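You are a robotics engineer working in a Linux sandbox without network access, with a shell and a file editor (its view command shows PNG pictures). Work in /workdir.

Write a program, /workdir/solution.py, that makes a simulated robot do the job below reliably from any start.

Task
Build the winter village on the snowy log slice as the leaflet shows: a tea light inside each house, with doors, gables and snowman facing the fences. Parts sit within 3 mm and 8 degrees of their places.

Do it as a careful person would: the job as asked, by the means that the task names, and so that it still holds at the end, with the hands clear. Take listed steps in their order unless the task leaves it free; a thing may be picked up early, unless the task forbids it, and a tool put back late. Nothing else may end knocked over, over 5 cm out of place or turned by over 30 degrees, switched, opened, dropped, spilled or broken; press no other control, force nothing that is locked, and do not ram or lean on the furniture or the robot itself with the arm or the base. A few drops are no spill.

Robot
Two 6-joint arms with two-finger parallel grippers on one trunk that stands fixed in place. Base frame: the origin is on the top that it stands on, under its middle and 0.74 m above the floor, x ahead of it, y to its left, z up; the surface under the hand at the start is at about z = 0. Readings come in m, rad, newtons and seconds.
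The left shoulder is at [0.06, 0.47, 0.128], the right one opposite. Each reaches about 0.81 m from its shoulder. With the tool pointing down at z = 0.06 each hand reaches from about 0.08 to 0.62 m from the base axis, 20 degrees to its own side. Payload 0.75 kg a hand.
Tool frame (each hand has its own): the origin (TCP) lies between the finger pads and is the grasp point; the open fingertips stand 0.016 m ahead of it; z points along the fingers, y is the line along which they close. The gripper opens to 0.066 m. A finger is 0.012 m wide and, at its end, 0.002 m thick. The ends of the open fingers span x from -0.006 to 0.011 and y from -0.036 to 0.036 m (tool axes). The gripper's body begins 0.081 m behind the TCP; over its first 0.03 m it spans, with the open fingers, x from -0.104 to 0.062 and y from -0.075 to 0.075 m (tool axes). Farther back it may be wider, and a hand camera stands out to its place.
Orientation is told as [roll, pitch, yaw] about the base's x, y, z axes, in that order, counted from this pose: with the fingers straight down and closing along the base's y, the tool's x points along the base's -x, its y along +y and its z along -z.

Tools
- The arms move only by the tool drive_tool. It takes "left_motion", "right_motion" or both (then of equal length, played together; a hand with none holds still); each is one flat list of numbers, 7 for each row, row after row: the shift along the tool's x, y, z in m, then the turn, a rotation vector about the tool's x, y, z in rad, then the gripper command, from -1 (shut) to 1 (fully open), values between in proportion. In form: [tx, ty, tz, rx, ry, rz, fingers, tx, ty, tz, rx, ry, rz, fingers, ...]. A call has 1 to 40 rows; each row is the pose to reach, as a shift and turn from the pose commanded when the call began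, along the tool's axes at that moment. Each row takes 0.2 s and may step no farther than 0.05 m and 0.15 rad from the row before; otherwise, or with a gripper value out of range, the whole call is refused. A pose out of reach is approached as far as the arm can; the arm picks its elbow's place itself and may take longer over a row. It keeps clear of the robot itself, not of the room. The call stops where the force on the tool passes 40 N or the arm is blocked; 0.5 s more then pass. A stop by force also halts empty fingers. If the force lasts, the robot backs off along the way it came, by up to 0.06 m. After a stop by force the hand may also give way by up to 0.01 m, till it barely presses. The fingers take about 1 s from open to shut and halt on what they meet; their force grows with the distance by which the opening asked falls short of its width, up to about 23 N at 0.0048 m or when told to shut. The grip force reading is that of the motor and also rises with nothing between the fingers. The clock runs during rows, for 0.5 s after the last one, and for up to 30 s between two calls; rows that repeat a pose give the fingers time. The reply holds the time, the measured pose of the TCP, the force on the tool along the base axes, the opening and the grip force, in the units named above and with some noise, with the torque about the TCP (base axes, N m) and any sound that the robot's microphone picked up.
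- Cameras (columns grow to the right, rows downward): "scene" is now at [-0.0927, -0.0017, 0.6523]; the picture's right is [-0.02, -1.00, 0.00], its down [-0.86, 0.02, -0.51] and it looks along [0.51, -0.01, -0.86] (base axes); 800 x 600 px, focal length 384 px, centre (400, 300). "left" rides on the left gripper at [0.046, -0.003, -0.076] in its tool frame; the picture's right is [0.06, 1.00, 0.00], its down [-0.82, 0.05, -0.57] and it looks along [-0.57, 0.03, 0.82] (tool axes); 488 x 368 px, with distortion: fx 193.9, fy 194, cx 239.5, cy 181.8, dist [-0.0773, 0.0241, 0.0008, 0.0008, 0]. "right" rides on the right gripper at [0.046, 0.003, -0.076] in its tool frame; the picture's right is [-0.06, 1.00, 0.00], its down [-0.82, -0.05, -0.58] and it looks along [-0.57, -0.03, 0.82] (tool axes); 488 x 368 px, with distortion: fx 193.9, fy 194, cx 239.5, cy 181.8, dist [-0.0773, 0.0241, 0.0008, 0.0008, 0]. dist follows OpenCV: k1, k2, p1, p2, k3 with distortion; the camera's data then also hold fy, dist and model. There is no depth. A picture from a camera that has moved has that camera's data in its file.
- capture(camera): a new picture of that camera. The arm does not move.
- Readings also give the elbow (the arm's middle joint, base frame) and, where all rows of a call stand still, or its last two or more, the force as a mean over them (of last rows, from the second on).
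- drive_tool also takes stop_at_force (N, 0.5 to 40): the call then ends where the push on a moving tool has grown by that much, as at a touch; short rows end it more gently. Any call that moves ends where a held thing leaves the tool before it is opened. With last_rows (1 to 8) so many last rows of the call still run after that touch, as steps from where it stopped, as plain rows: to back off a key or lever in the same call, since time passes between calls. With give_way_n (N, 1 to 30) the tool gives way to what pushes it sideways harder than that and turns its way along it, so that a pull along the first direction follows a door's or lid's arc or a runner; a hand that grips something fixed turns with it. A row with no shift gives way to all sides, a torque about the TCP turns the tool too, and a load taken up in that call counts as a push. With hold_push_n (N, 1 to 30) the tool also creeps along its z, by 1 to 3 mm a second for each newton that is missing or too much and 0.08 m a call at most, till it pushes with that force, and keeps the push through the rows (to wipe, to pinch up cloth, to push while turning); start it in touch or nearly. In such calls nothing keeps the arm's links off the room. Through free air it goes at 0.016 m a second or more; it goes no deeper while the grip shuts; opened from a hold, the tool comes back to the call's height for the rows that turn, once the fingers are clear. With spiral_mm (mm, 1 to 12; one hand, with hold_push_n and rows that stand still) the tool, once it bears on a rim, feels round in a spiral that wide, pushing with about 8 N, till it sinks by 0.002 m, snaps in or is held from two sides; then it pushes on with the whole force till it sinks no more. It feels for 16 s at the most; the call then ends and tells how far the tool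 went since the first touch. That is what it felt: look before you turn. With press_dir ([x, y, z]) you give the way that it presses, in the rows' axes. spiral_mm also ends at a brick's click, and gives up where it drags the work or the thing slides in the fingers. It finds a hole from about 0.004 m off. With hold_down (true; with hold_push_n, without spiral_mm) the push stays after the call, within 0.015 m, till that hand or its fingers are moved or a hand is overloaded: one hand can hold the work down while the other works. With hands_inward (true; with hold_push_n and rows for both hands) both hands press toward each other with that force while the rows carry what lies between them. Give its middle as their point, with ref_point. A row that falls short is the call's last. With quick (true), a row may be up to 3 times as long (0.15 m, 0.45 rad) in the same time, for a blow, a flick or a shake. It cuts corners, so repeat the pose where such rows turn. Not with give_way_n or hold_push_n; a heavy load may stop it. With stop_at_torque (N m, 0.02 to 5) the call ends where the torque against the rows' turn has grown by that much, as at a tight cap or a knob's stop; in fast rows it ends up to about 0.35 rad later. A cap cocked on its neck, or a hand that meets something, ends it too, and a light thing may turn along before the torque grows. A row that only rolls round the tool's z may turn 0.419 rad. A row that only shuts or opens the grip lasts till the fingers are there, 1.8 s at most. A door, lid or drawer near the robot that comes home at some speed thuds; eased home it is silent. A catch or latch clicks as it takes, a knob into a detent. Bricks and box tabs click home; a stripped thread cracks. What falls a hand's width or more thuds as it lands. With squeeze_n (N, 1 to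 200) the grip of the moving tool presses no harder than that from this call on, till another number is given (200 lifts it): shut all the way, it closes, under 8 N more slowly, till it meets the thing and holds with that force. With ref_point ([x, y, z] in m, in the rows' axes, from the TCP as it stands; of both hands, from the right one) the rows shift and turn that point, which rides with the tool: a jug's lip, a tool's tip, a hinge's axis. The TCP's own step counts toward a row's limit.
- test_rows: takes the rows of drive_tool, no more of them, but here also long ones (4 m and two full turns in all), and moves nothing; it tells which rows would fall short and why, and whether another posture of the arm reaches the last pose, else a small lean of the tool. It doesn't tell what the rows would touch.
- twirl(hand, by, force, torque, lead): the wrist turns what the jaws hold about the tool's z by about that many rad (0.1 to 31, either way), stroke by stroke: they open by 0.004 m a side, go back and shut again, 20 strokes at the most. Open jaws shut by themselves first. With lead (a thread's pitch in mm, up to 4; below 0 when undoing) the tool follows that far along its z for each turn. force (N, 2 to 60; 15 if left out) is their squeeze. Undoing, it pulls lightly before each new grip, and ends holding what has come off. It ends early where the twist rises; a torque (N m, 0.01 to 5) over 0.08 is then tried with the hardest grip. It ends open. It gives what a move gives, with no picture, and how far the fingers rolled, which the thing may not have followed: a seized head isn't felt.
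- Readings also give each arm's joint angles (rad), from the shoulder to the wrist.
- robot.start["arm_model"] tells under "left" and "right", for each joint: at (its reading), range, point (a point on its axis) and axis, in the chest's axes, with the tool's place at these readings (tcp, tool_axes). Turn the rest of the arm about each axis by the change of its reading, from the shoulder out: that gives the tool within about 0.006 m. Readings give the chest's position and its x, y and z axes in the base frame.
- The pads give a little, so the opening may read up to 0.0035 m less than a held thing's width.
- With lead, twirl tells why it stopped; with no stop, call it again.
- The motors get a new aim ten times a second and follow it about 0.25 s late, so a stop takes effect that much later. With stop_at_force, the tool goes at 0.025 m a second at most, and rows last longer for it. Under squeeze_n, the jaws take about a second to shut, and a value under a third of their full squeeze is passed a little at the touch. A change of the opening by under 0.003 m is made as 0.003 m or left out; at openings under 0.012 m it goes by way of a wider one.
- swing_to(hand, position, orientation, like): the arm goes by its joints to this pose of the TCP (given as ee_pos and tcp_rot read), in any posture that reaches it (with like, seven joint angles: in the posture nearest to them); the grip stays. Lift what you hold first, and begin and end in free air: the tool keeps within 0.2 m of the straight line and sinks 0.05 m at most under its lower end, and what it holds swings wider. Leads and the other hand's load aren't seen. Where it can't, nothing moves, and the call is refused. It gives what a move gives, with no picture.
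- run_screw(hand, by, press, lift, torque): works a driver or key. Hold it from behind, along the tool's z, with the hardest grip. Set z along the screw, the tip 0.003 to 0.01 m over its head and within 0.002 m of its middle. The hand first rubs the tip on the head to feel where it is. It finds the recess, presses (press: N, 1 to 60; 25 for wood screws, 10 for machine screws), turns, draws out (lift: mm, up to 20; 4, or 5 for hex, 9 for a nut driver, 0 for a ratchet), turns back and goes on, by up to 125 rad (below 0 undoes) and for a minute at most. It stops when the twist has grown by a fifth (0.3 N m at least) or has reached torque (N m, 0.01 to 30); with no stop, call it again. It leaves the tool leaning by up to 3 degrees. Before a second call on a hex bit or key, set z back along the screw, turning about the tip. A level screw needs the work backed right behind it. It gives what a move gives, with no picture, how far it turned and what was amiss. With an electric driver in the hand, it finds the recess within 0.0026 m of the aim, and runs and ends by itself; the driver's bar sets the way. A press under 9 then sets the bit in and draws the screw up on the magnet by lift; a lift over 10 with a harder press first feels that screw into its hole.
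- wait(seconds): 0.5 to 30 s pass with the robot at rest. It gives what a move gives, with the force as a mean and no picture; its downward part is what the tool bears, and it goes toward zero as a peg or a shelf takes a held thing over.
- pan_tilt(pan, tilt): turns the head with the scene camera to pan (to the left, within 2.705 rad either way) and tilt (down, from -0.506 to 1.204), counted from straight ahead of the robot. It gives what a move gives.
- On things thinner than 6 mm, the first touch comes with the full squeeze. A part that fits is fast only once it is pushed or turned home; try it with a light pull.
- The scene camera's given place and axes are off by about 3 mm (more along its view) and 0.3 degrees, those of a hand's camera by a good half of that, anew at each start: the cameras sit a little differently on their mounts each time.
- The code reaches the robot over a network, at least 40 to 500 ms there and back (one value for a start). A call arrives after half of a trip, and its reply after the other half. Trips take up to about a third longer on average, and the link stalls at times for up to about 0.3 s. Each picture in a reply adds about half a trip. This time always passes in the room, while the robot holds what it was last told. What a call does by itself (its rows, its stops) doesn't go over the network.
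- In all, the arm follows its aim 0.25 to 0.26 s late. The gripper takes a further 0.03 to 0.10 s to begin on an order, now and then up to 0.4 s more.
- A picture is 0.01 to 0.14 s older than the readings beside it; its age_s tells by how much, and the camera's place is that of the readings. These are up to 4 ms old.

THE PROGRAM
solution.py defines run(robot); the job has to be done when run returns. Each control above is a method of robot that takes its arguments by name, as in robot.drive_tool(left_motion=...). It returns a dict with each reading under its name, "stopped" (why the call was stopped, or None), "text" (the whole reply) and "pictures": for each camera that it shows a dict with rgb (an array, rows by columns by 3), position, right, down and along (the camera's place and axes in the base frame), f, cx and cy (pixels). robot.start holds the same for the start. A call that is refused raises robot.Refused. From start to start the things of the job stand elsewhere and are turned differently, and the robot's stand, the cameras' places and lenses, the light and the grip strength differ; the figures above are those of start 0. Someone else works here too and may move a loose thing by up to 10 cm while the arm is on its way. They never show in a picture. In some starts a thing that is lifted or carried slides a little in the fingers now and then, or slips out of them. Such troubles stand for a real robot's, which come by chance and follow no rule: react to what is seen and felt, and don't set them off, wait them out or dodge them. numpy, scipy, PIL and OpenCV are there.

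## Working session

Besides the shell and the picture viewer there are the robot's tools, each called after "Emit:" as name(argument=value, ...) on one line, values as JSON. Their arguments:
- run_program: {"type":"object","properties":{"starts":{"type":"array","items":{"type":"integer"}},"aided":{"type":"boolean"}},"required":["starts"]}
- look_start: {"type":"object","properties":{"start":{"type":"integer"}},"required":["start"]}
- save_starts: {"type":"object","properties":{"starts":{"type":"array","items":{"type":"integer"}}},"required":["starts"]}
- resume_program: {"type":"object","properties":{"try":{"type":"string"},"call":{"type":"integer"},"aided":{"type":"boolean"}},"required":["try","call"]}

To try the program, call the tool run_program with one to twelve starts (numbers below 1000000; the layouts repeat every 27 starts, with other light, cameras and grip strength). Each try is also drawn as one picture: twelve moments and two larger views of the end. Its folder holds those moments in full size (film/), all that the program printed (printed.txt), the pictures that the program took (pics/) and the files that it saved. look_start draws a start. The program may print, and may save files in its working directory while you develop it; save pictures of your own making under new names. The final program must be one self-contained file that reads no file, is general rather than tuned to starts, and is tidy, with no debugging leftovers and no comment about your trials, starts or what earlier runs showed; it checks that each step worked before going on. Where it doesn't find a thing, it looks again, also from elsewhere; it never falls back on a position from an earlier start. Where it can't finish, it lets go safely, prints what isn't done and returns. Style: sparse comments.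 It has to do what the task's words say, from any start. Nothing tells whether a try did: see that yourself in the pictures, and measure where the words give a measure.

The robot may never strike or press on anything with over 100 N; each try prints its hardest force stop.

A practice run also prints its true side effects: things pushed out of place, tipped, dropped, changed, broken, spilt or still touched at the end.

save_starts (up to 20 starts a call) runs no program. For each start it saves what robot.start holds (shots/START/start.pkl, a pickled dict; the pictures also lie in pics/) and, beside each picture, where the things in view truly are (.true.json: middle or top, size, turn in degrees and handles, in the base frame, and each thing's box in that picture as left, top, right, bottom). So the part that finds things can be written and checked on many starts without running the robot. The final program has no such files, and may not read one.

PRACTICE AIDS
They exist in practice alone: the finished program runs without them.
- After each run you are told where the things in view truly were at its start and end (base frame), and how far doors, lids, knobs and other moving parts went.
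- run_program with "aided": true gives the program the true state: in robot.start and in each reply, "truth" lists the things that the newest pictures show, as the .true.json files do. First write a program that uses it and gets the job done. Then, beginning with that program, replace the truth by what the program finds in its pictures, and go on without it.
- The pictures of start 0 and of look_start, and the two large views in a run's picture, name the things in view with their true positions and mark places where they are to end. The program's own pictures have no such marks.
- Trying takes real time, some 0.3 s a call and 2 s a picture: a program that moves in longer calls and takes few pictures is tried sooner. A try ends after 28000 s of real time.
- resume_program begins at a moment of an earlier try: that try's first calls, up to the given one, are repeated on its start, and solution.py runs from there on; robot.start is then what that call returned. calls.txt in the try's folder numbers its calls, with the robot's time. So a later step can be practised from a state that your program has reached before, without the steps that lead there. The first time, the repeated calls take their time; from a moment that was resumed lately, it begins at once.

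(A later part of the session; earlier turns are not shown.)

View /workdir/pics/ov.jpg

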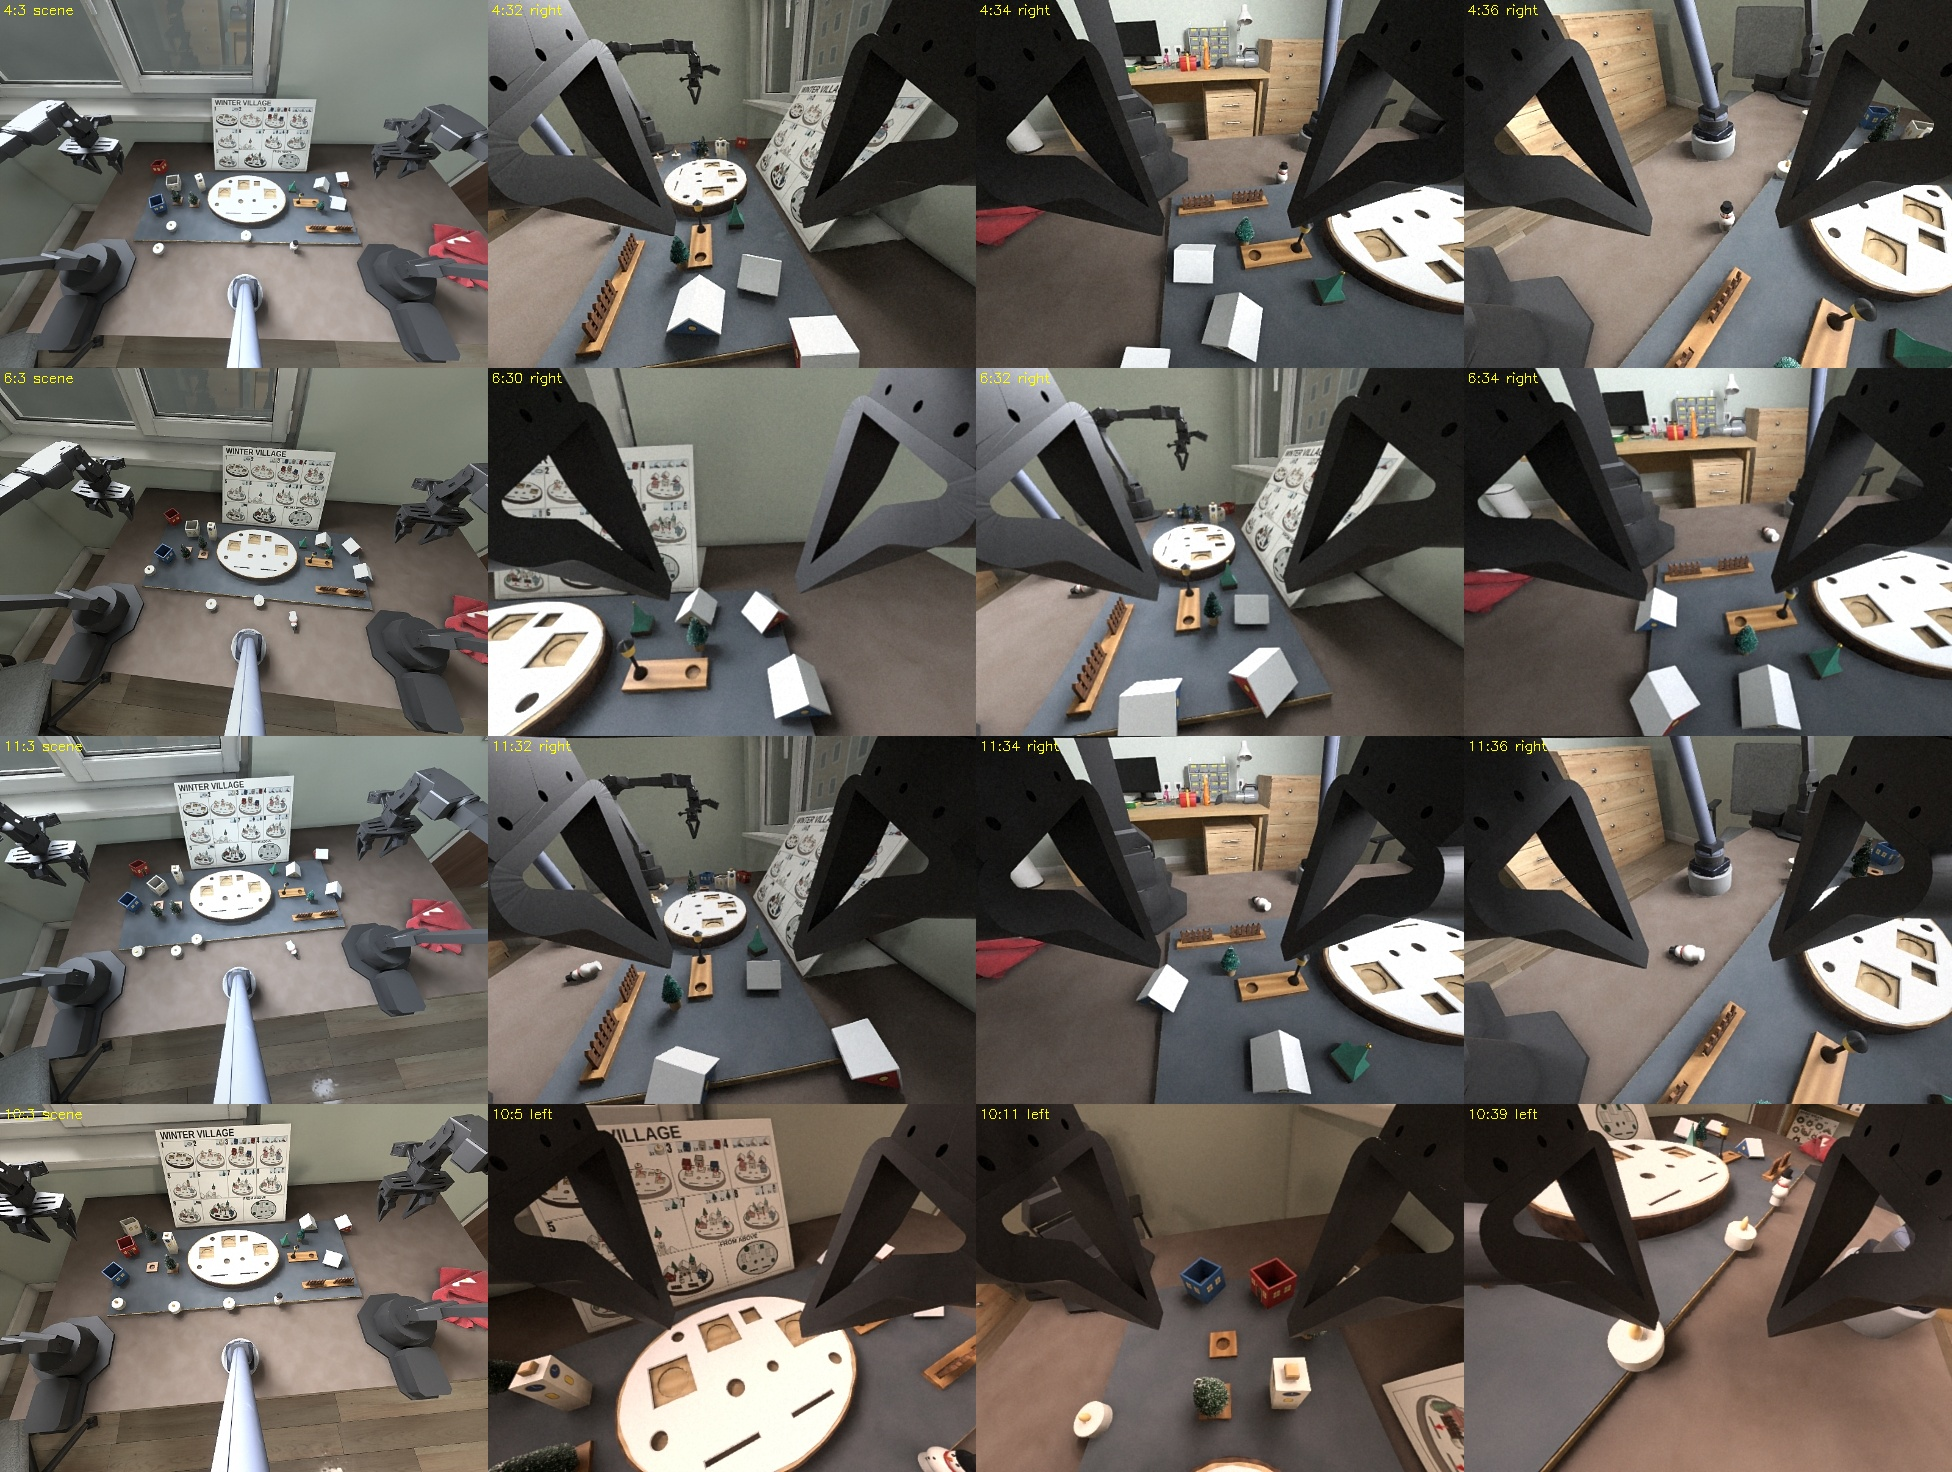

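```bash
cd /workdir && wc -l src/*.py && cat /tmp/a.txt /tmp/b.txt | tail -20; ls cache; ps aux | grep python | head
```

```text
  102 src/a_geom.py
  257 src/b_models.py
  383 src/c_vision.py
  221 src/d_arm.py
  135 src/e_space.py
  184 src/f_grasp.py
  143 src/g_scene.py
  390 src/h_job.py
 1815 total
019_start17 159 526 526
017_start0.pkl
017_start1.pkl
017_start2.pkl
017_start3.pkl
017_start7.pkl
018_start0.pkl
018_start17.pkl
018_start23.pkl
018_start3.pkl
018_start7.pkl
018_start8.pkl
019_start17.pkl
agent     4143  0.0  0.0   4320  2692 ?        S    07:17   0:00 grep python
```

```bash
cd /workdir && cat src/a_geom.py src/b_models.py
```

```text
"""Builds the winter village on the log slice. Lengths are in mm, angles in rad."""
import itertools
from collections import Counter
from contextlib import suppress
from functools import cached_property

import cv2
import numpy as np
from scipy.optimize import least_squares
from scipy.spatial import cKDTree
from scipy.spatial.transform import Rotation

DEG = np.pi / 180
X, Y, Z = np.eye(3)
RANDOM = np.random.default_rng(0)


# ---------------------------------------------------------------- rigid motions

def pose(R=np.eye(3), p=(0, 0, 0)):
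    R, p = np.asarray(R, float), np.asarray(p, float)
    T = np.zeros(np.broadcast_shapes(R.shape[:-2], p.shape[:-1]) + (4, 4))
    T[..., :3, :3], T[..., :3, 3], T[..., 3, 3] = R, p, 1
    return T


def rot(v):
    v = np.asarray(v, float)
    return Rotation.from_rotvec(v.reshape(-1, 3)).as_matrix().reshape(v.shape + (3,))


def turn(axis, angle):
    return pose(rot(np.multiply.outer(angle, axis)))


def shift(p):
    return pose(p=p)


def inv(T):
    R = np.swapaxes(T[..., :3, :3], -1, -2)
    return pose(R, -(R @ T[..., :3, 3:])[..., 0])


def apply(T, P):
    return P @ np.swapaxes(T[..., :3, :3], -1, -2) + T[..., None, :3, 3]


def point(T, p):
    return T[..., :3, :3] @ p + T[..., :3, 3]


def from_twist(v):
    return pose(rot(v[..., 3:]), v[..., :3])


def twist(T):
    return np.r_[T[:3, 3], Rotation.from_matrix(T[:3, :3]).as_rotvec()]


def rigid(T):
    """The same pose, rid of rounding errors."""
    return from_twist(twist(T))


def offset(A, B, at):
    """How a point of frame A has to shift, and the frame to turn, to get to B."""
    R = B[..., :3, :3] @ np.swapaxes(A[..., :3, :3], -1, -2)
    return np.concatenate([point(B, at) - point(A, at), Rotation.from_matrix(R).as_rotvec()], -1)


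def norm(v):
    return np.linalg.norm(v, axis=-1)


def unit(v):
    return v / np.maximum(norm(v), 1e-9)[..., None]


def spread(*s):
    """Standard deviations of a twist: three in mm, three in degrees."""
    return np.r_[s[:3], np.multiply(s[3:], DEG)]


def tilt_of(T):
    return np.arccos(np.clip(T[..., 2, 2], -1, 1))


def yaw_of(T):
    return np.arctan2(T[..., 1, 0] - T[..., 0, 1], T[..., 0, 0] + T[..., 1, 1])


def facing(direction):
    """The least turn that takes z to this direction."""
    return turn(unit(np.cross(Z, direction) + 1e-8 * X), np.arccos(np.clip(direction[2], -1, 1)))


def circle(n):
    a = np.arange(n) * 2 * np.pi / n
    return np.c_[np.cos(a), np.sin(a)]


# ---------------------------------------------------------------- shapes

(BOARD, TABLE, WHITE, CREAM, SNOW, RED, BLUE, YELLOW, BLACK, BARK, RUST, WOOD, HOLE, FIR, TEAL, GREEN, ORANGE, DARK,
 OTHER) = range(19)

# In log units: brightness, red over blue and green over both; their spreads; the slopes between them.
PALETTE = np.float32([
    [4.8, -.112, -.004, .28, .034, .014, -.06, -.012, 0], [4.7, .162, -.011, .42, .048, .015, -.05, -.02, 0],
    [5.45, .012, .003, .38, .044, .014, -.046, -.013, .07], [5.1, .092, .02, .42, .04, .014, -.054, -.007, .1],
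    [5.8, .005, -.004, .26, .04, .015, -.05, -.018, 0], [4.35, .78, -.345, .42, .19, .046, -.155, .013, -.37],
    [4.5, -.55, -.012, .42, .19, .028, .06, .007, -.04], [5.1, .52, .125, .4, .15, .036, -.11, .014, .25],
    [4, 0, -.01, .32, .08, .02, 0, 0, 0], [4.2, .235, -.034, .32, .085, .018, .1, 0, -.03],
    [4.6, .49, -.036, .3, .075, .016, -.09, 0, .066], [5.05, .41, .023, .42, .13, .021, -.077, 0, .077],
    [5.25, .31, .03, .38, .08, .015, .066, .01, .138], [4.2, -.039, .144, .42, .05, .056, 0, -.022, -.14],
    [4.3, -.33, .225, .5, .13, .03, -.1, -.025, -.457], [4.7, -.39, .3, .35, .1, .025, -.2, -.033, -.44],
    [5, .7, 0, .38, .2, .04, 0, 0, 0], [4, .22, .04, .3, .13, .08, 0, .04, -.2], [4.6, 0, 0, 1, .4, .2, 0, 0, 0]])
BOARD_RGB, BRISTLES = np.array([100, 107, 115]), (FIR, TEAL)
TELLING = np.float32([{YELLOW: 2.5, BLACK: .5}.get(material, 1) for material in range(len(PALETTE))])
SCATTER = np.arange(1, 301)[:, None] * [.7548777, .5698403] % 1
DIRECTIONS = (turn(Z, np.arange(140) * 2.399963) @ turn(Y, np.arccos(np.linspace(.993, -.993, 140))))[:, :3, 2]


def cast(quads, rays):
    """Depth and index of the nearest face on each ray from the origin."""
    normal = np.cross(quads[:, 2] - quads[:, 0], quads[:, 3] - quads[:, 1])
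    offset = (normal * quads[:, 0]).sum(1)
    front = np.flatnonzero(offset < 0)
    if not len(front) or not len(rays):
        return np.full(len(rays), np.inf), np.zeros(len(rays), int)
    q, rays = quads[front], rays.astype(np.float32)
    sides = np.cross(q, np.roll(q, -1, 1)).astype(np.float32)
    near = rays @ (normal[front] / offset[front, None]).astype(np.float32).T
    for k in range(4):
        near *= rays @ sides[:, k].T <= 0
    best = near.argmax(1)
    near = near[np.arange(len(rays)), best]
    return np.where(near > 0, 1 / np.maximum(near, 1e-9), np.inf), front[best]


class Mesh:
    """Quads with their material and, for painted marks, the material beneath."""

    def __init__(self, *groups, trust=1.):
        self.trust = trust
        faces = [f for g in groups for f in g]
        self.quads = np.array([f[0] for f in faces], float)
        self.material = np.array([f[1] for f in faces])
        self.beneath = np.array([f[2] for f in faces])
        self.corners = np.unique(self.quads.reshape(-1, 3).round(2), axis=0)
        self.centre = (self.corners.min(0) + self.corners.max(0)) / 2
        self.radius = norm(self.corners - self.centre).max()
        self.normal = unit(np.cross(self.quads[:, 2] - self.quads[:, 0], self.quads[:, 3] - self.quads[:, 1]))
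        self.solid = self.quads[self.beneath < 0]

    @cached_property
    def edges(self):
        """Directed edges: their ends, their face, the face across them and whether they show face-on."""
        owner = {}
        for f, quad in enumerate(self.quads.round(2).tolist()):
            for a, b in zip(quad, quad[1:] + quad[:1]):
                if a != b:
                    owner[tuple(a), tuple(b)] = f
        face = np.array(list(owner.values()))
        twin = np.array([owner.get((b, a), -1) for a, b in owner])
        crease = ((self.normal[face] * self.normal[twin]).sum(1) < .7) & ~np.isin(self.material[face], BRISTLES)
        sharp = (twin < 0) | (face < twin) & (crease | (self.material[face] != self.material[twin]))
        return np.array(list(owner)), face, twin, sharp

    @cached_property
    def skin(self):
        """Points all over the surface, some 3 mm apart."""
        points = []
        for a, b, c, d in self.solid:
            u = np.linspace(0, 1, 2 + int(max(norm(b - a), norm(c - d)) / 2.5))[:, None, None]
            v = np.linspace(0, 1, 2 + int(max(norm(d - a), norm(c - b)) / 2.5))[:, None]
            points.append(((1 - v) * (a + u * (b - a)) + v * (d + u * (c - d))).reshape(-1, 3))
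        return thinned(np.concatenate([self.corners] + points), 2)

    @cached_property
    def looks(self):
        """From each of the directions: evenly spread points that show, their materials and the area in view."""
        points, materials, areas = [], [], []
        for direction in DIRECTIONS:
            eye = shift(self.centre + 900 * direction) @ facing(-direction)
            quads = apply(inv(eye), self.quads)
            flat_view = (quads[..., :2] / quads[..., 2:]).reshape(-1, 2)
            rays = level(flat_view.min(0) + SCATTER * np.ptp(flat_view, axis=0), 1)
            depth, face = cast(quads, rays)
            hit = np.resize(np.flatnonzero(depth < np.inf), 72)
            points.append(apply(eye, rays[hit] * depth[hit, None]))
            materials.append(self.material[face[hit]])
            areas.append((depth < np.inf).mean() * np.ptp(flat_view, axis=0).prod() * 900 ** 2)
        return np.float32(points), np.array(materials), np.array(areas)


def thinned(points, cell):
    return points[np.unique(np.floor(points / cell), axis=0, return_index=True)[1]]


def moved(faces, T):
    return [(apply(T, np.array(q, float)), m, b) for q, m, b in faces]


def around(faces, quarters):
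    return [f for k in quarters for f in moved(faces, turn(Z, k * np.pi / 2))]


def skinned(rings, materials):
    """Faces between successive anticlockwise rings."""
    return [(np.array([a[i - 1], a[i], b[i], b[i - 1]]), m, -1)
            for a, b, m in zip(rings, rings[1:], materials) for i in range(len(a))]


def flat(ring, material, beneath=-1):
    return [([ring[0], ring[i], ring[i + 1], ring[min(i + 2, len(ring) - 1)]], material, beneath)
            for i in range(1, len(ring) - 1, 2)]


def level(outline, z):
    return np.c_[outline, np.full(len(outline), z)]


SQUARE = np.array([[1., 1], [-1, 1], [-1, -1], [1, -1]])
ROUND = circle(20) * 1.008
OVAL = circle(12) * 1.02


def loft(outline, material, *profile):
    """A body whose outline is scaled along (size, height[, material from there on]) steps."""
    materials = list(itertools.accumulate(profile, lambda m, p: p[2] if len(p) > 2 else m, initial=material))[1:]
    rings = [level(outline * p[0], p[1]) for p in profile]
    faces = skinned(rings, materials)
    if (rings[0] != rings[-1]).any():
        faces += flat(rings[0][::-1], material) + flat(rings[-1], materials[-1])
    return faces


def block(material, x, y, z, top=None):
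    outline = SQUARE * np.r_[np.diff(x), np.diff(y)] / 2 + [np.mean(x), np.mean(y)]
    return loft(outline, material, (1, z[0]), (1, z[1], material if top is None else top))


def upright(outline, x):
    """An anticlockwise (y, z) outline on the plane at x."""
    return np.c_[np.full(len(outline), x), outline]


def plate(outline, half, material, face=None):
    rings = [upright(outline, -half), upright(outline, half)]
    face = material if face is None else face
    return skinned(rings, [material]) + flat(rings[0][::-1], face) + flat(rings[1], face)


def mark(outline, size, at, x, material, beneath):
    return flat(upright(outline * size + at, x + .05), material, beneath)


def ball(radius, height, angles):
    return [(radius * np.cos(a * DEG), height + radius * np.sin(a * DEG)) for a in angles]


def house_mesh(colour):
    def windows(y):
        return [f for s in (-y, y) for f in mark(OVAL if colour == CREAM else SQUARE, (5.2, 5.8), (s, 27.7), 24, YELLOW, colour)]
    return Mesh(loft(SQUARE, colour, (21, 0), (24, 0), (24, 46), (21, 46), (21, 0)), around(windows(9.6), (0, 1, 3)),
                around(windows(15.4) + mark(SQUARE, (6.5, 13), (0, 16), 24, DARK, colour), [2]))


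def roof_mesh(colour):
    slab = plate(np.array([[27.8, 6], [29.3, 7.8], [0, 39.5], [0, 36.3]]), 25.5, WHITE)
    return Mesh(loft(SQUARE, WOOD, (20.4, 0), (20.4, 6)), plate(np.array([[-27.5, 6], [27.5, 6], [0, 36]]), 25, WHITE, colour),
                around(slab + mark(OVAL, (5, 5), (0, 17), 25, YELLOW, colour), (0, 2)))


def fir_mesh(colour, radius, height):
    return Mesh(loft(ROUND, WOOD, (8, 0), (8, 17.5)),
                loft(OVAL, colour, (.7 * radius, 21), (radius, 25.7), (.6 * radius, .5 * height + 12.5), (2, height)), trust=.5)


def snowman_mesh():
    def ahead(faces, height, heading=0):
        return moved(faces, shift(height * Z) @ turn(Z, heading * DEG) @ turn(Y, -np.pi / 2))

    face = ahead(loft(circle(6), ORANGE, (1.5, 7.5), (.5, 14.5)), 40)
    for radius, height, heading in ((8.8, 42.5, -23), (8.8, 42.5, 23), (12.3, 25.5, 0), (12.4, 19, 0)):
        face += ahead(loft(circle(6), BLACK, *ball(1.2, radius, (-30, 10, 60))), height, heading)
    return Mesh(face, loft(ROUND, WHITE, (9.8, 0), *ball(12.9, 22, (-38, -12, 12, 36, 54)), (7.3, 32.6, RED), (8.8, 33),
                           (8.8, 34.6), (7, 35.2, WHITE), *ball(9, 41, (-12, 10)), (7.9, 45.1, BLACK), (9.6, 45.2),
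                           (9.6, 46.6), (6.2, 46.7), (6.2, 56)))


def fence_mesh():
    picket = loft(SQUARE, RUST, ((2, 3), 11), ((2, 3), 32), ((2, .1), 34))
    picket = [(q, WOOD if np.cross(q[2] - q[0], q[3] - q[1])[2] > 1 else m, b) for q, m, b in picket]
    return Mesh(block(RUST, (-2, 2), (-28, 28), (0, 11)), *[moved(picket, shift(y * Y)) for y in range(-25, 26, 10)],
                *[block(RUST, (-1.9, 1.9), (-22, 22), z) for z in ((14.5, 18), (25, 28))])


MESHES = {
    'tea light': Mesh(loft(ROUND, WHITE, (17.5, 0), (17.5, 18), (15.5, 20)),
                      loft(OVAL, YELLOW, (2, 22), (3.7, 26), (3.4, 30), (1, 36))),
    'red house': house_mesh(RED), 'white house': house_mesh(CREAM), 'blue house': house_mesh(BLUE),
    'red roof': roof_mesh(RED), 'white roof': roof_mesh(CREAM), 'blue roof': roof_mesh(BLUE),
    'tower': Mesh(loft(SQUARE, CREAM, (13, 0), (13, 84.5)), loft(SQUARE, WOOD, (5, 84.5), (5, 92)),
                  around(mark(OVAL, (7, 7), (0, 73), 13, BLUE, CREAM)
                         + mark(OVAL, (4.2, 7.5), (0, 49.5), 13, YELLOW, CREAM), range(4))),
    'spire': Mesh(loft(SQUARE, DARK, (14.5, 0), (14.5, 12, GREEN), (8, 22), (.8, 52.5)),
                  loft(OVAL, YELLOW, *ball(2.4, 55, (-70, -25, 25, 70)))),
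    'green fir': fir_mesh(FIR, 18, 82.5), 'teal fir': fir_mesh(TEAL, 14.5, 60),
    'lamp': Mesh(loft(OVAL, BLACK, (7, 0), (7, 12), (2, 20), (2, 50), (5.5, 52, YELLOW), (7.8, 66.4, BLACK), (8.7, 66.5),
                      (.5, 74))),
    'snowman': snowman_mesh(), 'fence': fence_mesh(),
}

# The slice's frame is at the middle of its top; x points away from the fences.
SLICE_SIZE, SLICE_HEIGHT, CHAMFER, BOARD_HEIGHT, RACK_HEIGHT = np.array([110, 155]), 30, 1.6, 12, 20
RECESSES = {
    'red': ((20, 88), SQUARE * 24.6), 'white': ((60, 12), SQUARE * 24.6), 'blue': ((18, -94), SQUARE * 24.6),
    'tower': ((68, -42), SQUARE * 13.5), 'back': ((76, 68), ROUND * 8.5), 'left': ((-36, 112), ROUND * 8.5),
    'right': ((-42, -108), ROUND * 8.5), 'lamp': ((-16, -30), ROUND * 7.5), 'snowman': ((-20, 22), ROUND * 10.5),
    'left slot': ((-72, 48), SQUARE * (2.55, 28.6)), 'right slot': ((-72, -48), SQUARE * (2.55, 28.6)),
}
SNOW_LINE = circle(36) * SLICE_SIZE * (.97 + .022 * circle(36)[:, :1])
SLICE = Mesh(loft(circle(36) * SLICE_SIZE + [2, 0], BARK, (1, -SLICE_HEIGHT), (1, -CHAMFER, WOOD)),
             flat(level(SNOW_LINE, 0), SNOW, WOOD), trust=.03)
HOLES = Mesh(*[flat(level(outline + at, .05 - CHAMFER), HOLE, SNOW) for at, outline in RECESSES.values()])

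# The board's frame is on the table, under the middle of the slice's place.
BOARD_POSE, BOARD_X, BOARD_Y = shift([330, 0, 0]), (-170, 150), (-400, 400)
RACKS = (((-132, -108), (-383, -217)), ((-28, 8), (-288, -188)), ((-38, -2), (187, 223)), ((-28, 8), (257, 293)))
BOARD_MESH = Mesh(block(WOOD, BOARD_X, BOARD_Y, (0, BOARD_HEIGHT), BOARD), *[block(WOOD, *r, (BOARD_HEIGHT, RACK_HEIGHT)) for r in RACKS], trust=.5)

LEAFLET_POSE = shift([173, 0, 0]) @ turn(Y, 24 * DEG)
LEAFLET = Mesh(moved(block(WHITE, (0, 3), (-215, 215), (0, 304)), LEAFLET_POSE), trust=0)
# Middle and half size of what overhangs the table: the leaflet, and the window from its sill up.
OVERHANGS = (LEAFLET_POSE @ shift([8, 0, 152]), (10, 211, 154)), (shift([350, 330, 556]), (42, 460, 400))
TABLE_MESH = Mesh(block(TABLE, (-430, 350), (-640, 630), (-5, 0)), trust=0)
ARM_BASES = Mesh(*[moved(loft(OVAL, OTHER, (104, 0), (104, 22), (80, 23), (80, 95), (60, 100), (60, 200)), shift([60, y, 0]))
                   for y in (-470, 470)], loft(OVAL, OTHER, (48, 0), (48, 20), (26, 25), (26, 300)))

# The hand, in the tool's frame; PAD is the middle of the finger pads.
FINGER = Mesh(skinned([np.array([[x1, y1, z], [x0, y1, z], [x0, 0, z], [x1, 0, z]]) for z, x0, x1, y1 in (
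    (-81, -25, 21, 24), (-56, -33, 31, 24), (-40, -28, 22, 23), (-20, -18, 14, 17), (0, -9, 11, 9), (16.5, -2, 8, 2))],
    [OTHER] * 5))
HAND = Mesh(block(OTHER, (-38, 25), (-75, 75), (-110, -81)), block(OTHER, (30, 62), (-22, 22), (-110, -70)),
            block(OTHER, (-115, -30), (-27, 27), (-145, -95)), block(OTHER, (-38, 38), (-38, 38), (-230, -110)))
FINGER_POINTS = np.r_[thinned(FINGER.skin[FINGER.skin[:, 2] > -10], 4), thinned(FINGER.skin, 9), FINGER.corners]
FINGER_TIP = FINGER.corners[FINGER.corners[:, 2] > 16]
HAND_POINTS = np.r_[thinned(HAND.skin, 18), HAND.corners]
PAD, OPEN = np.array([3, 0, 10.5]), 66


def both(finger, width):
    one = finger + np.multiply.outer(width, Y / 2)[..., None, :]
    return np.concatenate([one, one * [1, -1, 1]], np.ndim(width))
```

```bash
cd /workdir && cat src/c_vision.py
```

```text
# ---------------------------------------------------------------- pictures

class View:
    """A picture without its lens distortion, and the camera's pose."""

    def __init__(self, picture, T, blockers=()):
        self.T, self.f, self.mid = T, picture['f'], np.array([picture['cx'], picture['cy']])
        self.rgb = np.ascontiguousarray(picture['rgb'])
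        self.size = np.array(self.rgb.shape[1::-1])
        if picture.get('dist') is not None:
            given, plain = (np.array([[self.f, 0, self.mid[0]], [0, fy, self.mid[1]], [0, 0, 1]])
                            for fy in (picture['fy'], self.f))
            maps = cv2.initUndistortRectifyMap(given, np.array(picture['dist']), None, plain, tuple(self.size), cv2.CV_32FC1)
            self.rgb = cv2.remap(self.rgb, *maps, cv2.INTER_CUBIC)
        self.grey = self.rgb.astype(np.float32)
        self.free = np.zeros(self.rgb.shape[:2], np.uint8)
        self.free[3:-3, 3:-3] = 1
        self.colours = None
        for quads in blockers:
            self.block(quads)

    @cached_property
    def smooth(self):
        """The picture without the bristles and snow specks of the firs."""
        return cv2.medianBlur(cv2.medianBlur(self.rgb, 7), 7).astype(np.float32)

    def pixels(self, P):
        """Where points in the camera's frame lie in the picture."""
        return P[..., :2] * (self.f / np.maximum(P[..., 2:], 3)) + self.mid

    def rays(self, uv):
        return np.c_[(uv - self.mid) / self.f, np.ones(len(uv))]

    def index(self, uv):
        ij = np.clip(uv + .5, 0, self.size - 1).astype(np.int32)
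        return ij[..., 1] * self.size[0] + ij[..., 0]

    def shows(self, P):
        P = apply(inv(self.T), P)
        return (self.free.ravel()[self.index(self.pixels(P))] > 0) & (P[..., 2] > 10)

    def cover(self, quads, grow=0):
        mask = np.zeros_like(self.free)
        quads = apply(inv(self.T), quads)
        for q in np.clip(self.pixels(quads[quads[..., 2].max(1) > 3]), -2e4, 2e4):
            cv2.fillConvexPoly(mask, (q * 8).astype(np.int32), 1, shift=3)
        return cv2.dilate(mask, np.ones((2 * grow + 1,) * 2, np.uint8)) > 0

    def block(self, quads):
        self.free[self.cover(quads, 3)] = 0

    def classify(self, board_points, tint=None):
        """How well each pixel suits each material, with the board as the measure of light and colour cast."""
        seen = board_points[self.shows(board_points)]
        pixels = self.grey.reshape(-1, 3)
        samples = pixels[self.index(self.pixels(apply(inv(self.T), seen)))]
        samples = samples[(samples[:, 2] > 1.04 * samples[:, 0]) & (samples[:, 1] < 215)] / BOARD_RGB
        if tint is None:
            tint = unit(np.median(samples, 0) if len(samples) > 12 else np.ones(3))
        samples = samples[norm(unit(samples) - tint) < .04]
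        self.tint, gain = tint, tint * np.median(norm(samples if len(samples) > 8 else pixels[::50] / BOARD_RGB))
        r, g, b = np.log(cv2.GaussianBlur(self.grey, (0, 0), .6).reshape(-1, 3) / gain.astype(np.float32) + 20).T
        shade = np.where(pixels[:, 1] > 245, 5.7, (r + g + b) / 3), r - b, g - (r + b) / 2
        odds = []
        for row in PALETTE:
            light, warm, green = (feature - mean for feature, mean in zip(shade, row))
            far = (light / row[3]) ** 2 + ((warm - row[6] * light) / row[4]) ** 2
            far = 1 + (far + ((green - row[7] * light - row[8] * warm) / row[5]) ** 2) / 5
            odds.append(row[3:6].prod() ** -.6 / (far * far * far))
        self.colours = np.minimum(400 * np.array(odds) / np.max(odds, 0), 255).astype(np.uint8)
        self.known = self.colours[[BOARD, TABLE]].max(0)
        self.depth = np.where(self.free.ravel(), 5000, -5000).astype(np.int16)

    def suits(self, material, at):
        return self.colours[material, at] * np.float32(1 / 255)

    def trace(self, mesh, T, at):
        """The depth and the face of a body at these pixels."""
        return cast(apply(inv(self.T) @ T, mesh.quads), self.rays(np.c_[at % self.size[0], at // self.size[0]]))

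    def explain(self, mesh, T):
        """Marks the pixels that this body accounts for, and what it hides."""
        at = np.flatnonzero(self.cover(apply(T, mesh.quads), 1))
        for part in np.array_split(at, 1 + len(at) // 8000):
            self.depth[part] = np.minimum(self.depth[part], self.trace(mesh, T, part)[0])
        self.known[at] = np.maximum(self.known[at], self.colours[:, at][np.unique(mesh.material)].max(0))


def faces_before(view, bodies, rays):
    """The solid faces, in the camera's frame, of those bodies that may lie on the rays."""
    axis = unit(unit(rays).mean(0))
    cone = np.arccos(np.clip(unit(rays) @ axis, -1, 1)).max()
    faces = [np.zeros((0, 4, 3))]
    for mesh, T in bodies:
        T = inv(view.T) @ T
        centre = point(T, mesh.centre)
        if np.arccos(unit(centre) @ axis * .999999) < cone + np.arcsin(min(1, mesh.radius / norm(centre))) * 1.05:
            faces.append(apply(T, mesh.solid))
    return np.concatenate(faces)


def outline_of(mesh, T, step):
    """Points (camera frame) on the edges that face the camera, their direction, span and the materials beside them."""
    ends, face, twin, sharp = mesh.edges
    eye = inv(T)[:3, 3]
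    facing = (mesh.normal * unit(eye - mesh.quads[:, 0])).sum(1)
    rim = (facing[twin] <= 0) | (twin < 0)
    drawn = (facing[face] > np.where(twin < 0, .15, 0)) & (rim | sharp & (facing[face] > .08) & (facing[twin] > .08))
    face, twin, rim = face[drawn], twin[drawn], rim[drawn]
    a, b = np.moveaxis(apply(T, ends[drawn]), 1, 0)
    length = norm(unit(a) - unit(b)) / step
    count = np.ceil(length).astype(int)
    i = np.repeat(np.arange(len(a)), count)
    u = (np.arange(len(i)) - np.repeat(np.cumsum(count) - count, count) + .5) / count[i]
    outer = np.where(rim, mesh.beneath[face], mesh.material[twin])
    return a[i] + u[:, None] * (b - a)[i], (b - a)[i], mesh.trust * length[i] / count[i], mesh.material[face][i], outer[i]


class Contour:
    """The visible edges of bodies in a view, and the picture's edges that lie near each of their points."""

    def __init__(self, view, bodies, others, reach):
        camera = inv(view.T)
        found = [outline_of(mesh, camera @ T, (3 if mesh.radius < 100 else 5) / view.f) for mesh, T in bodies]
        P, along, span, inner, outer = (np.concatenate(a) for a in zip(*found))
        keep = np.flatnonzero((view.free.ravel()[view.index(view.pixels(P))] > 0) & (P[:, 2] > 10))
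        if len(keep):
            rays = P[keep] / P[keep, 2:]
            keep = keep[cast(faces_before(view, bodies + others, rays), rays)[0] > P[keep, 2] - 1.5]
        self.view, self.P, self.span = view, P[keep], span[keep]
        self.inner, self.outer = inner[keep], outer[keep]
        self.uv = view.pixels(self.P)
        tangent = unit(view.pixels(self.P + .01 * unit(along[keep])) - self.uv)
        self.normal = tangent @ [[0, 1], [-1, 0]]
        self.world = apply(view.T, self.P)
        if len(keep):
            self.scan(tangent, int(np.ceil(reach)))

    def scan(self, tangent, reach):
        view = self.view
        s = np.arange(-reach - 2, reach + 2.1, .5)
        lines = self.uv[:, None] + s[:, None] * self.normal[:, None]
        beside, bristly = np.float32([lines + k * tangent[:, None] for k in (-1, 0, 1)]), np.isin(self.inner, BRISTLES)
        left, mid, right = samples = np.array([cv2.remap(view.grey, at, None, cv2.INTER_CUBIC) for at in beside])
        if bristly.any():
            samples[:, bristly] = [cv2.remap(view.smooth, at[bristly], None, cv2.INTER_CUBIC) for at in beside]
        profile = (left + mid + right) / 3
        across = norm(profile[:, 2:] - profile[:, :-2])
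        slant = norm(right - left)[:, 1:-1] / 2
        before, peak, after = across[:, 2:-4], across[:, 3:-3], across[:, 4:-2]
        at = view.index(lines)
        free = view.free.ravel()[at]
        is_peak = (peak >= before) & (peak > after) & (free[:, 2:-6] & free[:, 6:-2] > 0)
        self.offset = s[4:-4] + .25 * (before - after) / np.minimum(before - 2 * peak + after, -1e-6) * is_peak
        # Bright faces glare over their edges.
        near, far = profile[:, 2:-6, 1], profile[:, 6:-2, 1]
        self.offset += .3 * (far - near) / (far + near + 1) + .15 * np.sign(far - near) * (np.maximum(far, near) > 250)
        floor = 3 + .025 * norm(profile[:, 4:-4])
        self.strength = is_peak * peak ** 2 / (peak ** 2 + floor ** 2 + 4 * slant[:, 3:-3] ** 2)
        if view.colours is not None:
            inner, outer = (view.suits(m[:, None], at) for m in (self.inner, self.outer))
            a, b = np.s_[:, 1:-7], np.s_[:, 7:-1]
            fits = np.where((self.inner == self.outer)[:, None], .6 * np.minimum(inner[a], inner[b]),
                            np.maximum(inner[a] * (1 - .7 * inner[b]), (self.outer >= 0)[:, None] * outer[b] * (1 - .7 * outer[a])))
            self.strength *= .2 + .8 * fits

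    def errors(self, M, width):
        """After the motion M: the points, how far the matching edges lie from them, and how well they match."""
        world = apply(M, self.world)
        P = apply(inv(self.view.T), world)
        gap = self.offset - ((self.view.pixels(P) - self.uv) * self.normal).sum(1)[:, None]
        weight = self.strength ** 2 * np.exp(-.5 * (gap / width) ** 2)
        total = weight.sum(1)
        slope = np.c_[self.normal, -(self.normal * P[:, :2]).sum(1) / P[:, 2]] * (self.view.f / P[:, 2:])
        return world, slope @ self.view.T[:3, :3].T, (weight * gap).sum(1) / (total + 1e-9), total / (total + .06)


def refine(bodies, views, sigma, frame=None, others=(), widths=(5, 2.5, 1.3, .8), start=np.eye(4)):
    """Moves rigidly joined bodies onto the pictures' edges; sigma tells how far they may be off, in a frame.
    Returns the motion and what the pictures tell about it."""
    frame = shift(point(bodies[0][1], bodies[0][0].centre)) if frame is None else rigid(frame)
    M, seen = start, np.zeros((6, 6))
    for width in widths:
        contours = [Contour(v, [(mesh, M @ T) for mesh, T in bodies], list(others), 2.2 * width) for v in views]
        base = inv(M)
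        for _ in range(4):
            seen, pull = np.zeros((6, 6)), np.zeros(6)
            for c in contours:
                if len(c.P):
                    world, slope, gap, weight = c.errors(M @ base, width)
                    slope = slope @ frame[:3, :3]
                    J = np.c_[slope, np.cross(apply(inv(frame), world), slope)]
                    weight = weight * c.span / (.3 + width ** 2)
                    seen += J.T @ (J * weight[:, None])
                    pull += J.T @ (gap * weight)
            step = np.linalg.solve(seen + np.diag(sigma ** -2), pull - twist(inv(frame) @ M @ frame) / sigma ** 2)
            M = rigid(frame @ from_twist(step) @ inv(frame) @ M)
    return M, seen


def climb(score, sigma, rounds=6, count=300):
    """The best-scoring twist, found by sampling ever closer around the good ones."""
    mean, best = np.zeros(len(sigma)), np.zeros(len(sigma))
    for _ in range(rounds):
        tried = np.r_[[best], mean + RANDOM.standard_normal((count, len(sigma))) * sigma]
        good = tried[np.argsort(-score(tried))[:count // 8]]
        mean, best, sigma = good.mean(0), good[0], .25 * sigma + .75 * good.std(0)
    return best


def align_camera(view, bodies, sigma):
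    """Corrects the view's pose by fixed bodies: by colour, then by edges. Returns what the edges tell of it."""
    rays = view.rays(np.argwhere(view.free[::10, ::10])[:, ::-1] * 10.)
    depth, face = cast(np.concatenate([apply(inv(view.T) @ T, mesh.quads) for mesh, T in bodies]), rays)
    hit = np.isfinite(depth)
    P, material = rays[hit] * depth[hit, None], np.concatenate([mesh.material for mesh, _ in bodies])[face[hit]]
    material = np.where(material == SNOW, WHITE, material)
    weight = 1 / np.sqrt(np.bincount(material)[material] + 20)

    def score(v):
        at = view.index(view.pixels(apply(from_twist(v), P)))
        return np.where(view.free.ravel()[at], view.suits(material, at), .5) @ weight

    start = view.T @ from_twist(climb(score, sigma * [.3, .3, .3, 1, 1, 1])) @ inv(view.T)
    M, seen = refine(bodies, [view], sigma, view.T, widths=(6, 4, 2.5, 1.3, .8), start=start)
    view.T = inv(M) @ view.T
    return seen


# ---------------------------------------------------------------- finding things

def evidence(mesh, T, views, count=72):
    """For each pose, the area of the pictures that the body would newly account for."""
    points, materials, areas = mesh.looks
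    gain = np.zeros(len(T))
    for view in views:
        C = np.float32(inv(view.T) @ T)
        centre = point(C, mesh.centre)
        i = np.flatnonzero((abs(view.pixels(centre) - view.mid) < .6 * view.size).all(1) & (centre[:, 2] > 30))
        look = (-(centre[i, None] @ C[i, :3, :3])[:, 0] @ DIRECTIONS.T).argmax(1)
        P = apply(C[i], points[look, :count])
        at = view.index(view.pixels(P))
        seen = view.depth[at] > P[..., 2] - 12
        weight = areas[look] * np.minimum(1, view.f * 1.6 / centre[i, 2])
        material = materials[look, :count]
        suits, known = view.suits(material, at), view.known[at] * np.float32(1 / 255)
        gain[i] += weight * (seen * TELLING[material] * (suits * (1 - known) - .5 * known * (1 - suits))).mean(1)
    return gain


def occupied(views, spots):
    """Those of the spots where most views show something that is not yet accounted for."""
    odd, seen = np.zeros((2, len(spots)))
    for view in views:
        P = apply(inv(view.T), spots)
        at = view.index(view.pixels(P))
        shown = (view.depth[at] > P[:, 2]) & (P[:, 2] > 30)
        odd, seen = odd + shown * (view.known[at] < 128), seen + shown
    return spots[odd > .5 * seen + .2]


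def varied(T, mesh, count):
    """The first of these poses that differ from one another, only a few for one place."""
    centres, upright, open_, kept = point(T, mesh.centre), T[:, 2, 2] > .9999, np.ones(len(T), bool), []
    crowd = np.zeros(len(T))
    while len(kept) < count and open_.any():
        i = open_.argmax()
        near = norm(centres - centres[i]) < 24
        crowd += near
        open_ &= (crowd < 3 + count // 12) & ~(near & (T[:, :3, 2] @ T[i, :3, 2] > .75) & (upright == upright[i]))
        kept.append(i)
    return T[kept]


def search(mesh, views, spots, ground):
    """The best poses of a body, bred from random ways to rest on the spots."""
    count, feet = 5000, thinned(mesh.corners, 10)
    lean = RANDOM.choice([0, 0, 0, 0, 20, 33, 90, 90, 103, 135, 180], count) * DEG
    spin = RANDOM.integers(0, 4, count) * np.pi / 2 + (lean < 1) * RANDOM.uniform(0, 2, count)
    T = (shift(RANDOM.choice(spots, count) * [1, 1, -9]) @ turn(Z, RANDOM.uniform(0, 2 * np.pi, count)) @ turn(Y, lean)
         @ turn(Z, spin) @ shift(-mesh.centre))
    for keep, step, detail in ((48, 1, 18), (36, .9, 24), (24, .7, 36), (18, .6, 36), (12, .5, 48), (11, .4, 72),
                               (9, .25, 72), (8, .15, 72), (8, 0, 72)):
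        P = apply(T, feet)
        floor = np.minimum(ground.height(P), BOARD_HEIGHT + SLICE_HEIGHT)
        sunk = (floor - P[..., 2]).max(1)
        T[:, 2, 3] += sunk - np.clip(sunk, -5, np.where(floor.max(1) > BOARD_HEIGHT, 10, 2))
        order = np.argsort(-evidence(mesh, T, views, detail) * (1 + .04 * T[:, 2, 2] + .04 * (T[:, 2, 2] > .9999)))
        T = varied(T[order], mesh, keep)
        if step:
            T = np.tile(T, (max(20, 360 // keep), 1, 1))
            change = RANDOM.standard_normal((len(T), 6)) * spread(6, 6, 4, 14, 14, 30) * step
            change *= RANDOM.random(change.shape) < [.7, .7, .5, .4, .4, .6]
            change[:keep] = 0
            centre = shift(point(T, mesh.centre))
            T = centre @ from_twist(change) @ inv(centre) @ T
    return T


def likely_poses(mesh, T, view, frame, sigma):
    """Those of many poses, strewn around T in a frame, that suit the picture's colours best."""
    changes = RANDOM.standard_normal((3000, 6)) * sigma * RANDOM.uniform(.5, 2, (3000, 1))
    poses = frame @ from_twist(changes) @ inv(frame) @ T
    return poses[np.argsort(-evidence(mesh, poses, [view]))[:8]]


def agreement(bodies, views, others=()):
    """The length of the bodies' edges that the views confirm, and the length that should show."""
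    found = due = 1e-6
    for view in views:
        contour = Contour(view, bodies, list(others), 2)
        if len(contour.P):
            found, due = found + contour.span @ contour.errors(np.eye(4), .7)[3], due + contour.span.sum()
    return np.array([found, due])


def likeness(mesh, T, views):
    """How well the pictures' colours suit the body, in log units."""
    total = 0
    for view in views:
        at = np.flatnonzero(view.cover(apply(T, mesh.solid), 1))
        depth, face = view.trace(mesh, T, at)
        seen = depth < view.depth[at] + 6
        suits = view.suits(mesh.material[face[seen]], at[seen])
        total += np.log(.1 + suits).sum() + .8 * seen.sum()
    return total


def fitted(mesh, T, views, others, ground):
    """The pose that the edges give, upright where that suits nearly as well, and the share of edges confirmed."""
    views = [v for v in views if v.shows(point(T, mesh.centre)[None])[0]]
    T = refine([(mesh, T)], views, spread(4, 4, 4, 8, 8, 10), others=others, widths=(3, 2, 1.3, .8))[0] @ T
    centre, skin = point(T, mesh.centre), apply(T, mesh.skin)
    sunk = skin[:, 2] < np.minimum(ground.height(skin), BOARD_HEIGHT) - 3
    share = np.divide(*agreement([(mesh, T)], views, others)) - sunk.mean()
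    floor = ground.height(centre)
    floor = BOARD_HEIGHT if floor == RACK_HEIGHT else floor
    if abs(T[2, 2]) > .94 and abs(centre[2] - mesh.centre[2] - floor) < (18 if floor < 20 else 9):
        up = shift([*centre[:2], floor]) @ turn(Z, np.arctan2(T[1, 0], T[0, 0])) @ shift(mesh.centre * [-1, -1, 0])
        up = refine([(mesh, up)], views, spread(3, 3, .05, .02, .02, 8), others=others, widths=(2, 1.3, .8))[0] @ up
        up_share = np.divide(*agreement([(mesh, up)], views, others)) + .08
        if up_share > share:
            return up, up_share
    return T, share


def table_spots(ground, *heights):
    spots = level(np.mgrid[70:650:5, -580:580:5].reshape(2, -1).T, 0)
    spots[:, 2] = ground.height(spots)
    return np.concatenate([spots[spots[:, 2] < 50] + height * Z for height in heights])


def find(kinds, views, others, ground):
    """Poses for as many of these kinds of part as show, the clearest first."""
    spots = table_spots(ground, 8, 22, 55)
    left, others, best, found, tried = list(kinds), list(others), {}, [], 0
    while left:
        kind = max(left, key=lambda k: best[k][0] if k in best else np.inf)
        mesh = MESHES[kind]
        if kind in best and best[kind][0] <= 25:
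            if len(found) == tried:
                break
            best, tried = {}, len(found)
        elif kind in best and evidence(mesh, best[kind][2][None], views)[0] > .85 * best[kind][1]:
            T = best.pop(kind)[2]
            kind = max((k for k in left if k.split()[-1] == kind.split()[-1] == 'roof' or k == kind),
                       key=lambda k: likeness(MESHES[k], T, views))
            left.remove(kind)
            found.append((kind, T))
            others.append((MESHES[kind], T))
            for view in views:
                view.explain(MESHES[kind], T)
            continue
        spots = occupied(views, spots)
        best[kind] = 0, 0, None
        for T in search(mesh, views, spots, ground) if len(spots) else ():
            if .36 * evidence(mesh, T[None], views)[0] > best[kind][0]:
                T, share = fitted(mesh, T, views, others, ground)
                gain = evidence(mesh, T[None], views)[0]
                best[kind] = max(best[kind], (gain * np.clip(share - .28, 0, .4), gain, T), key=lambda b: b[0])
    return found
```

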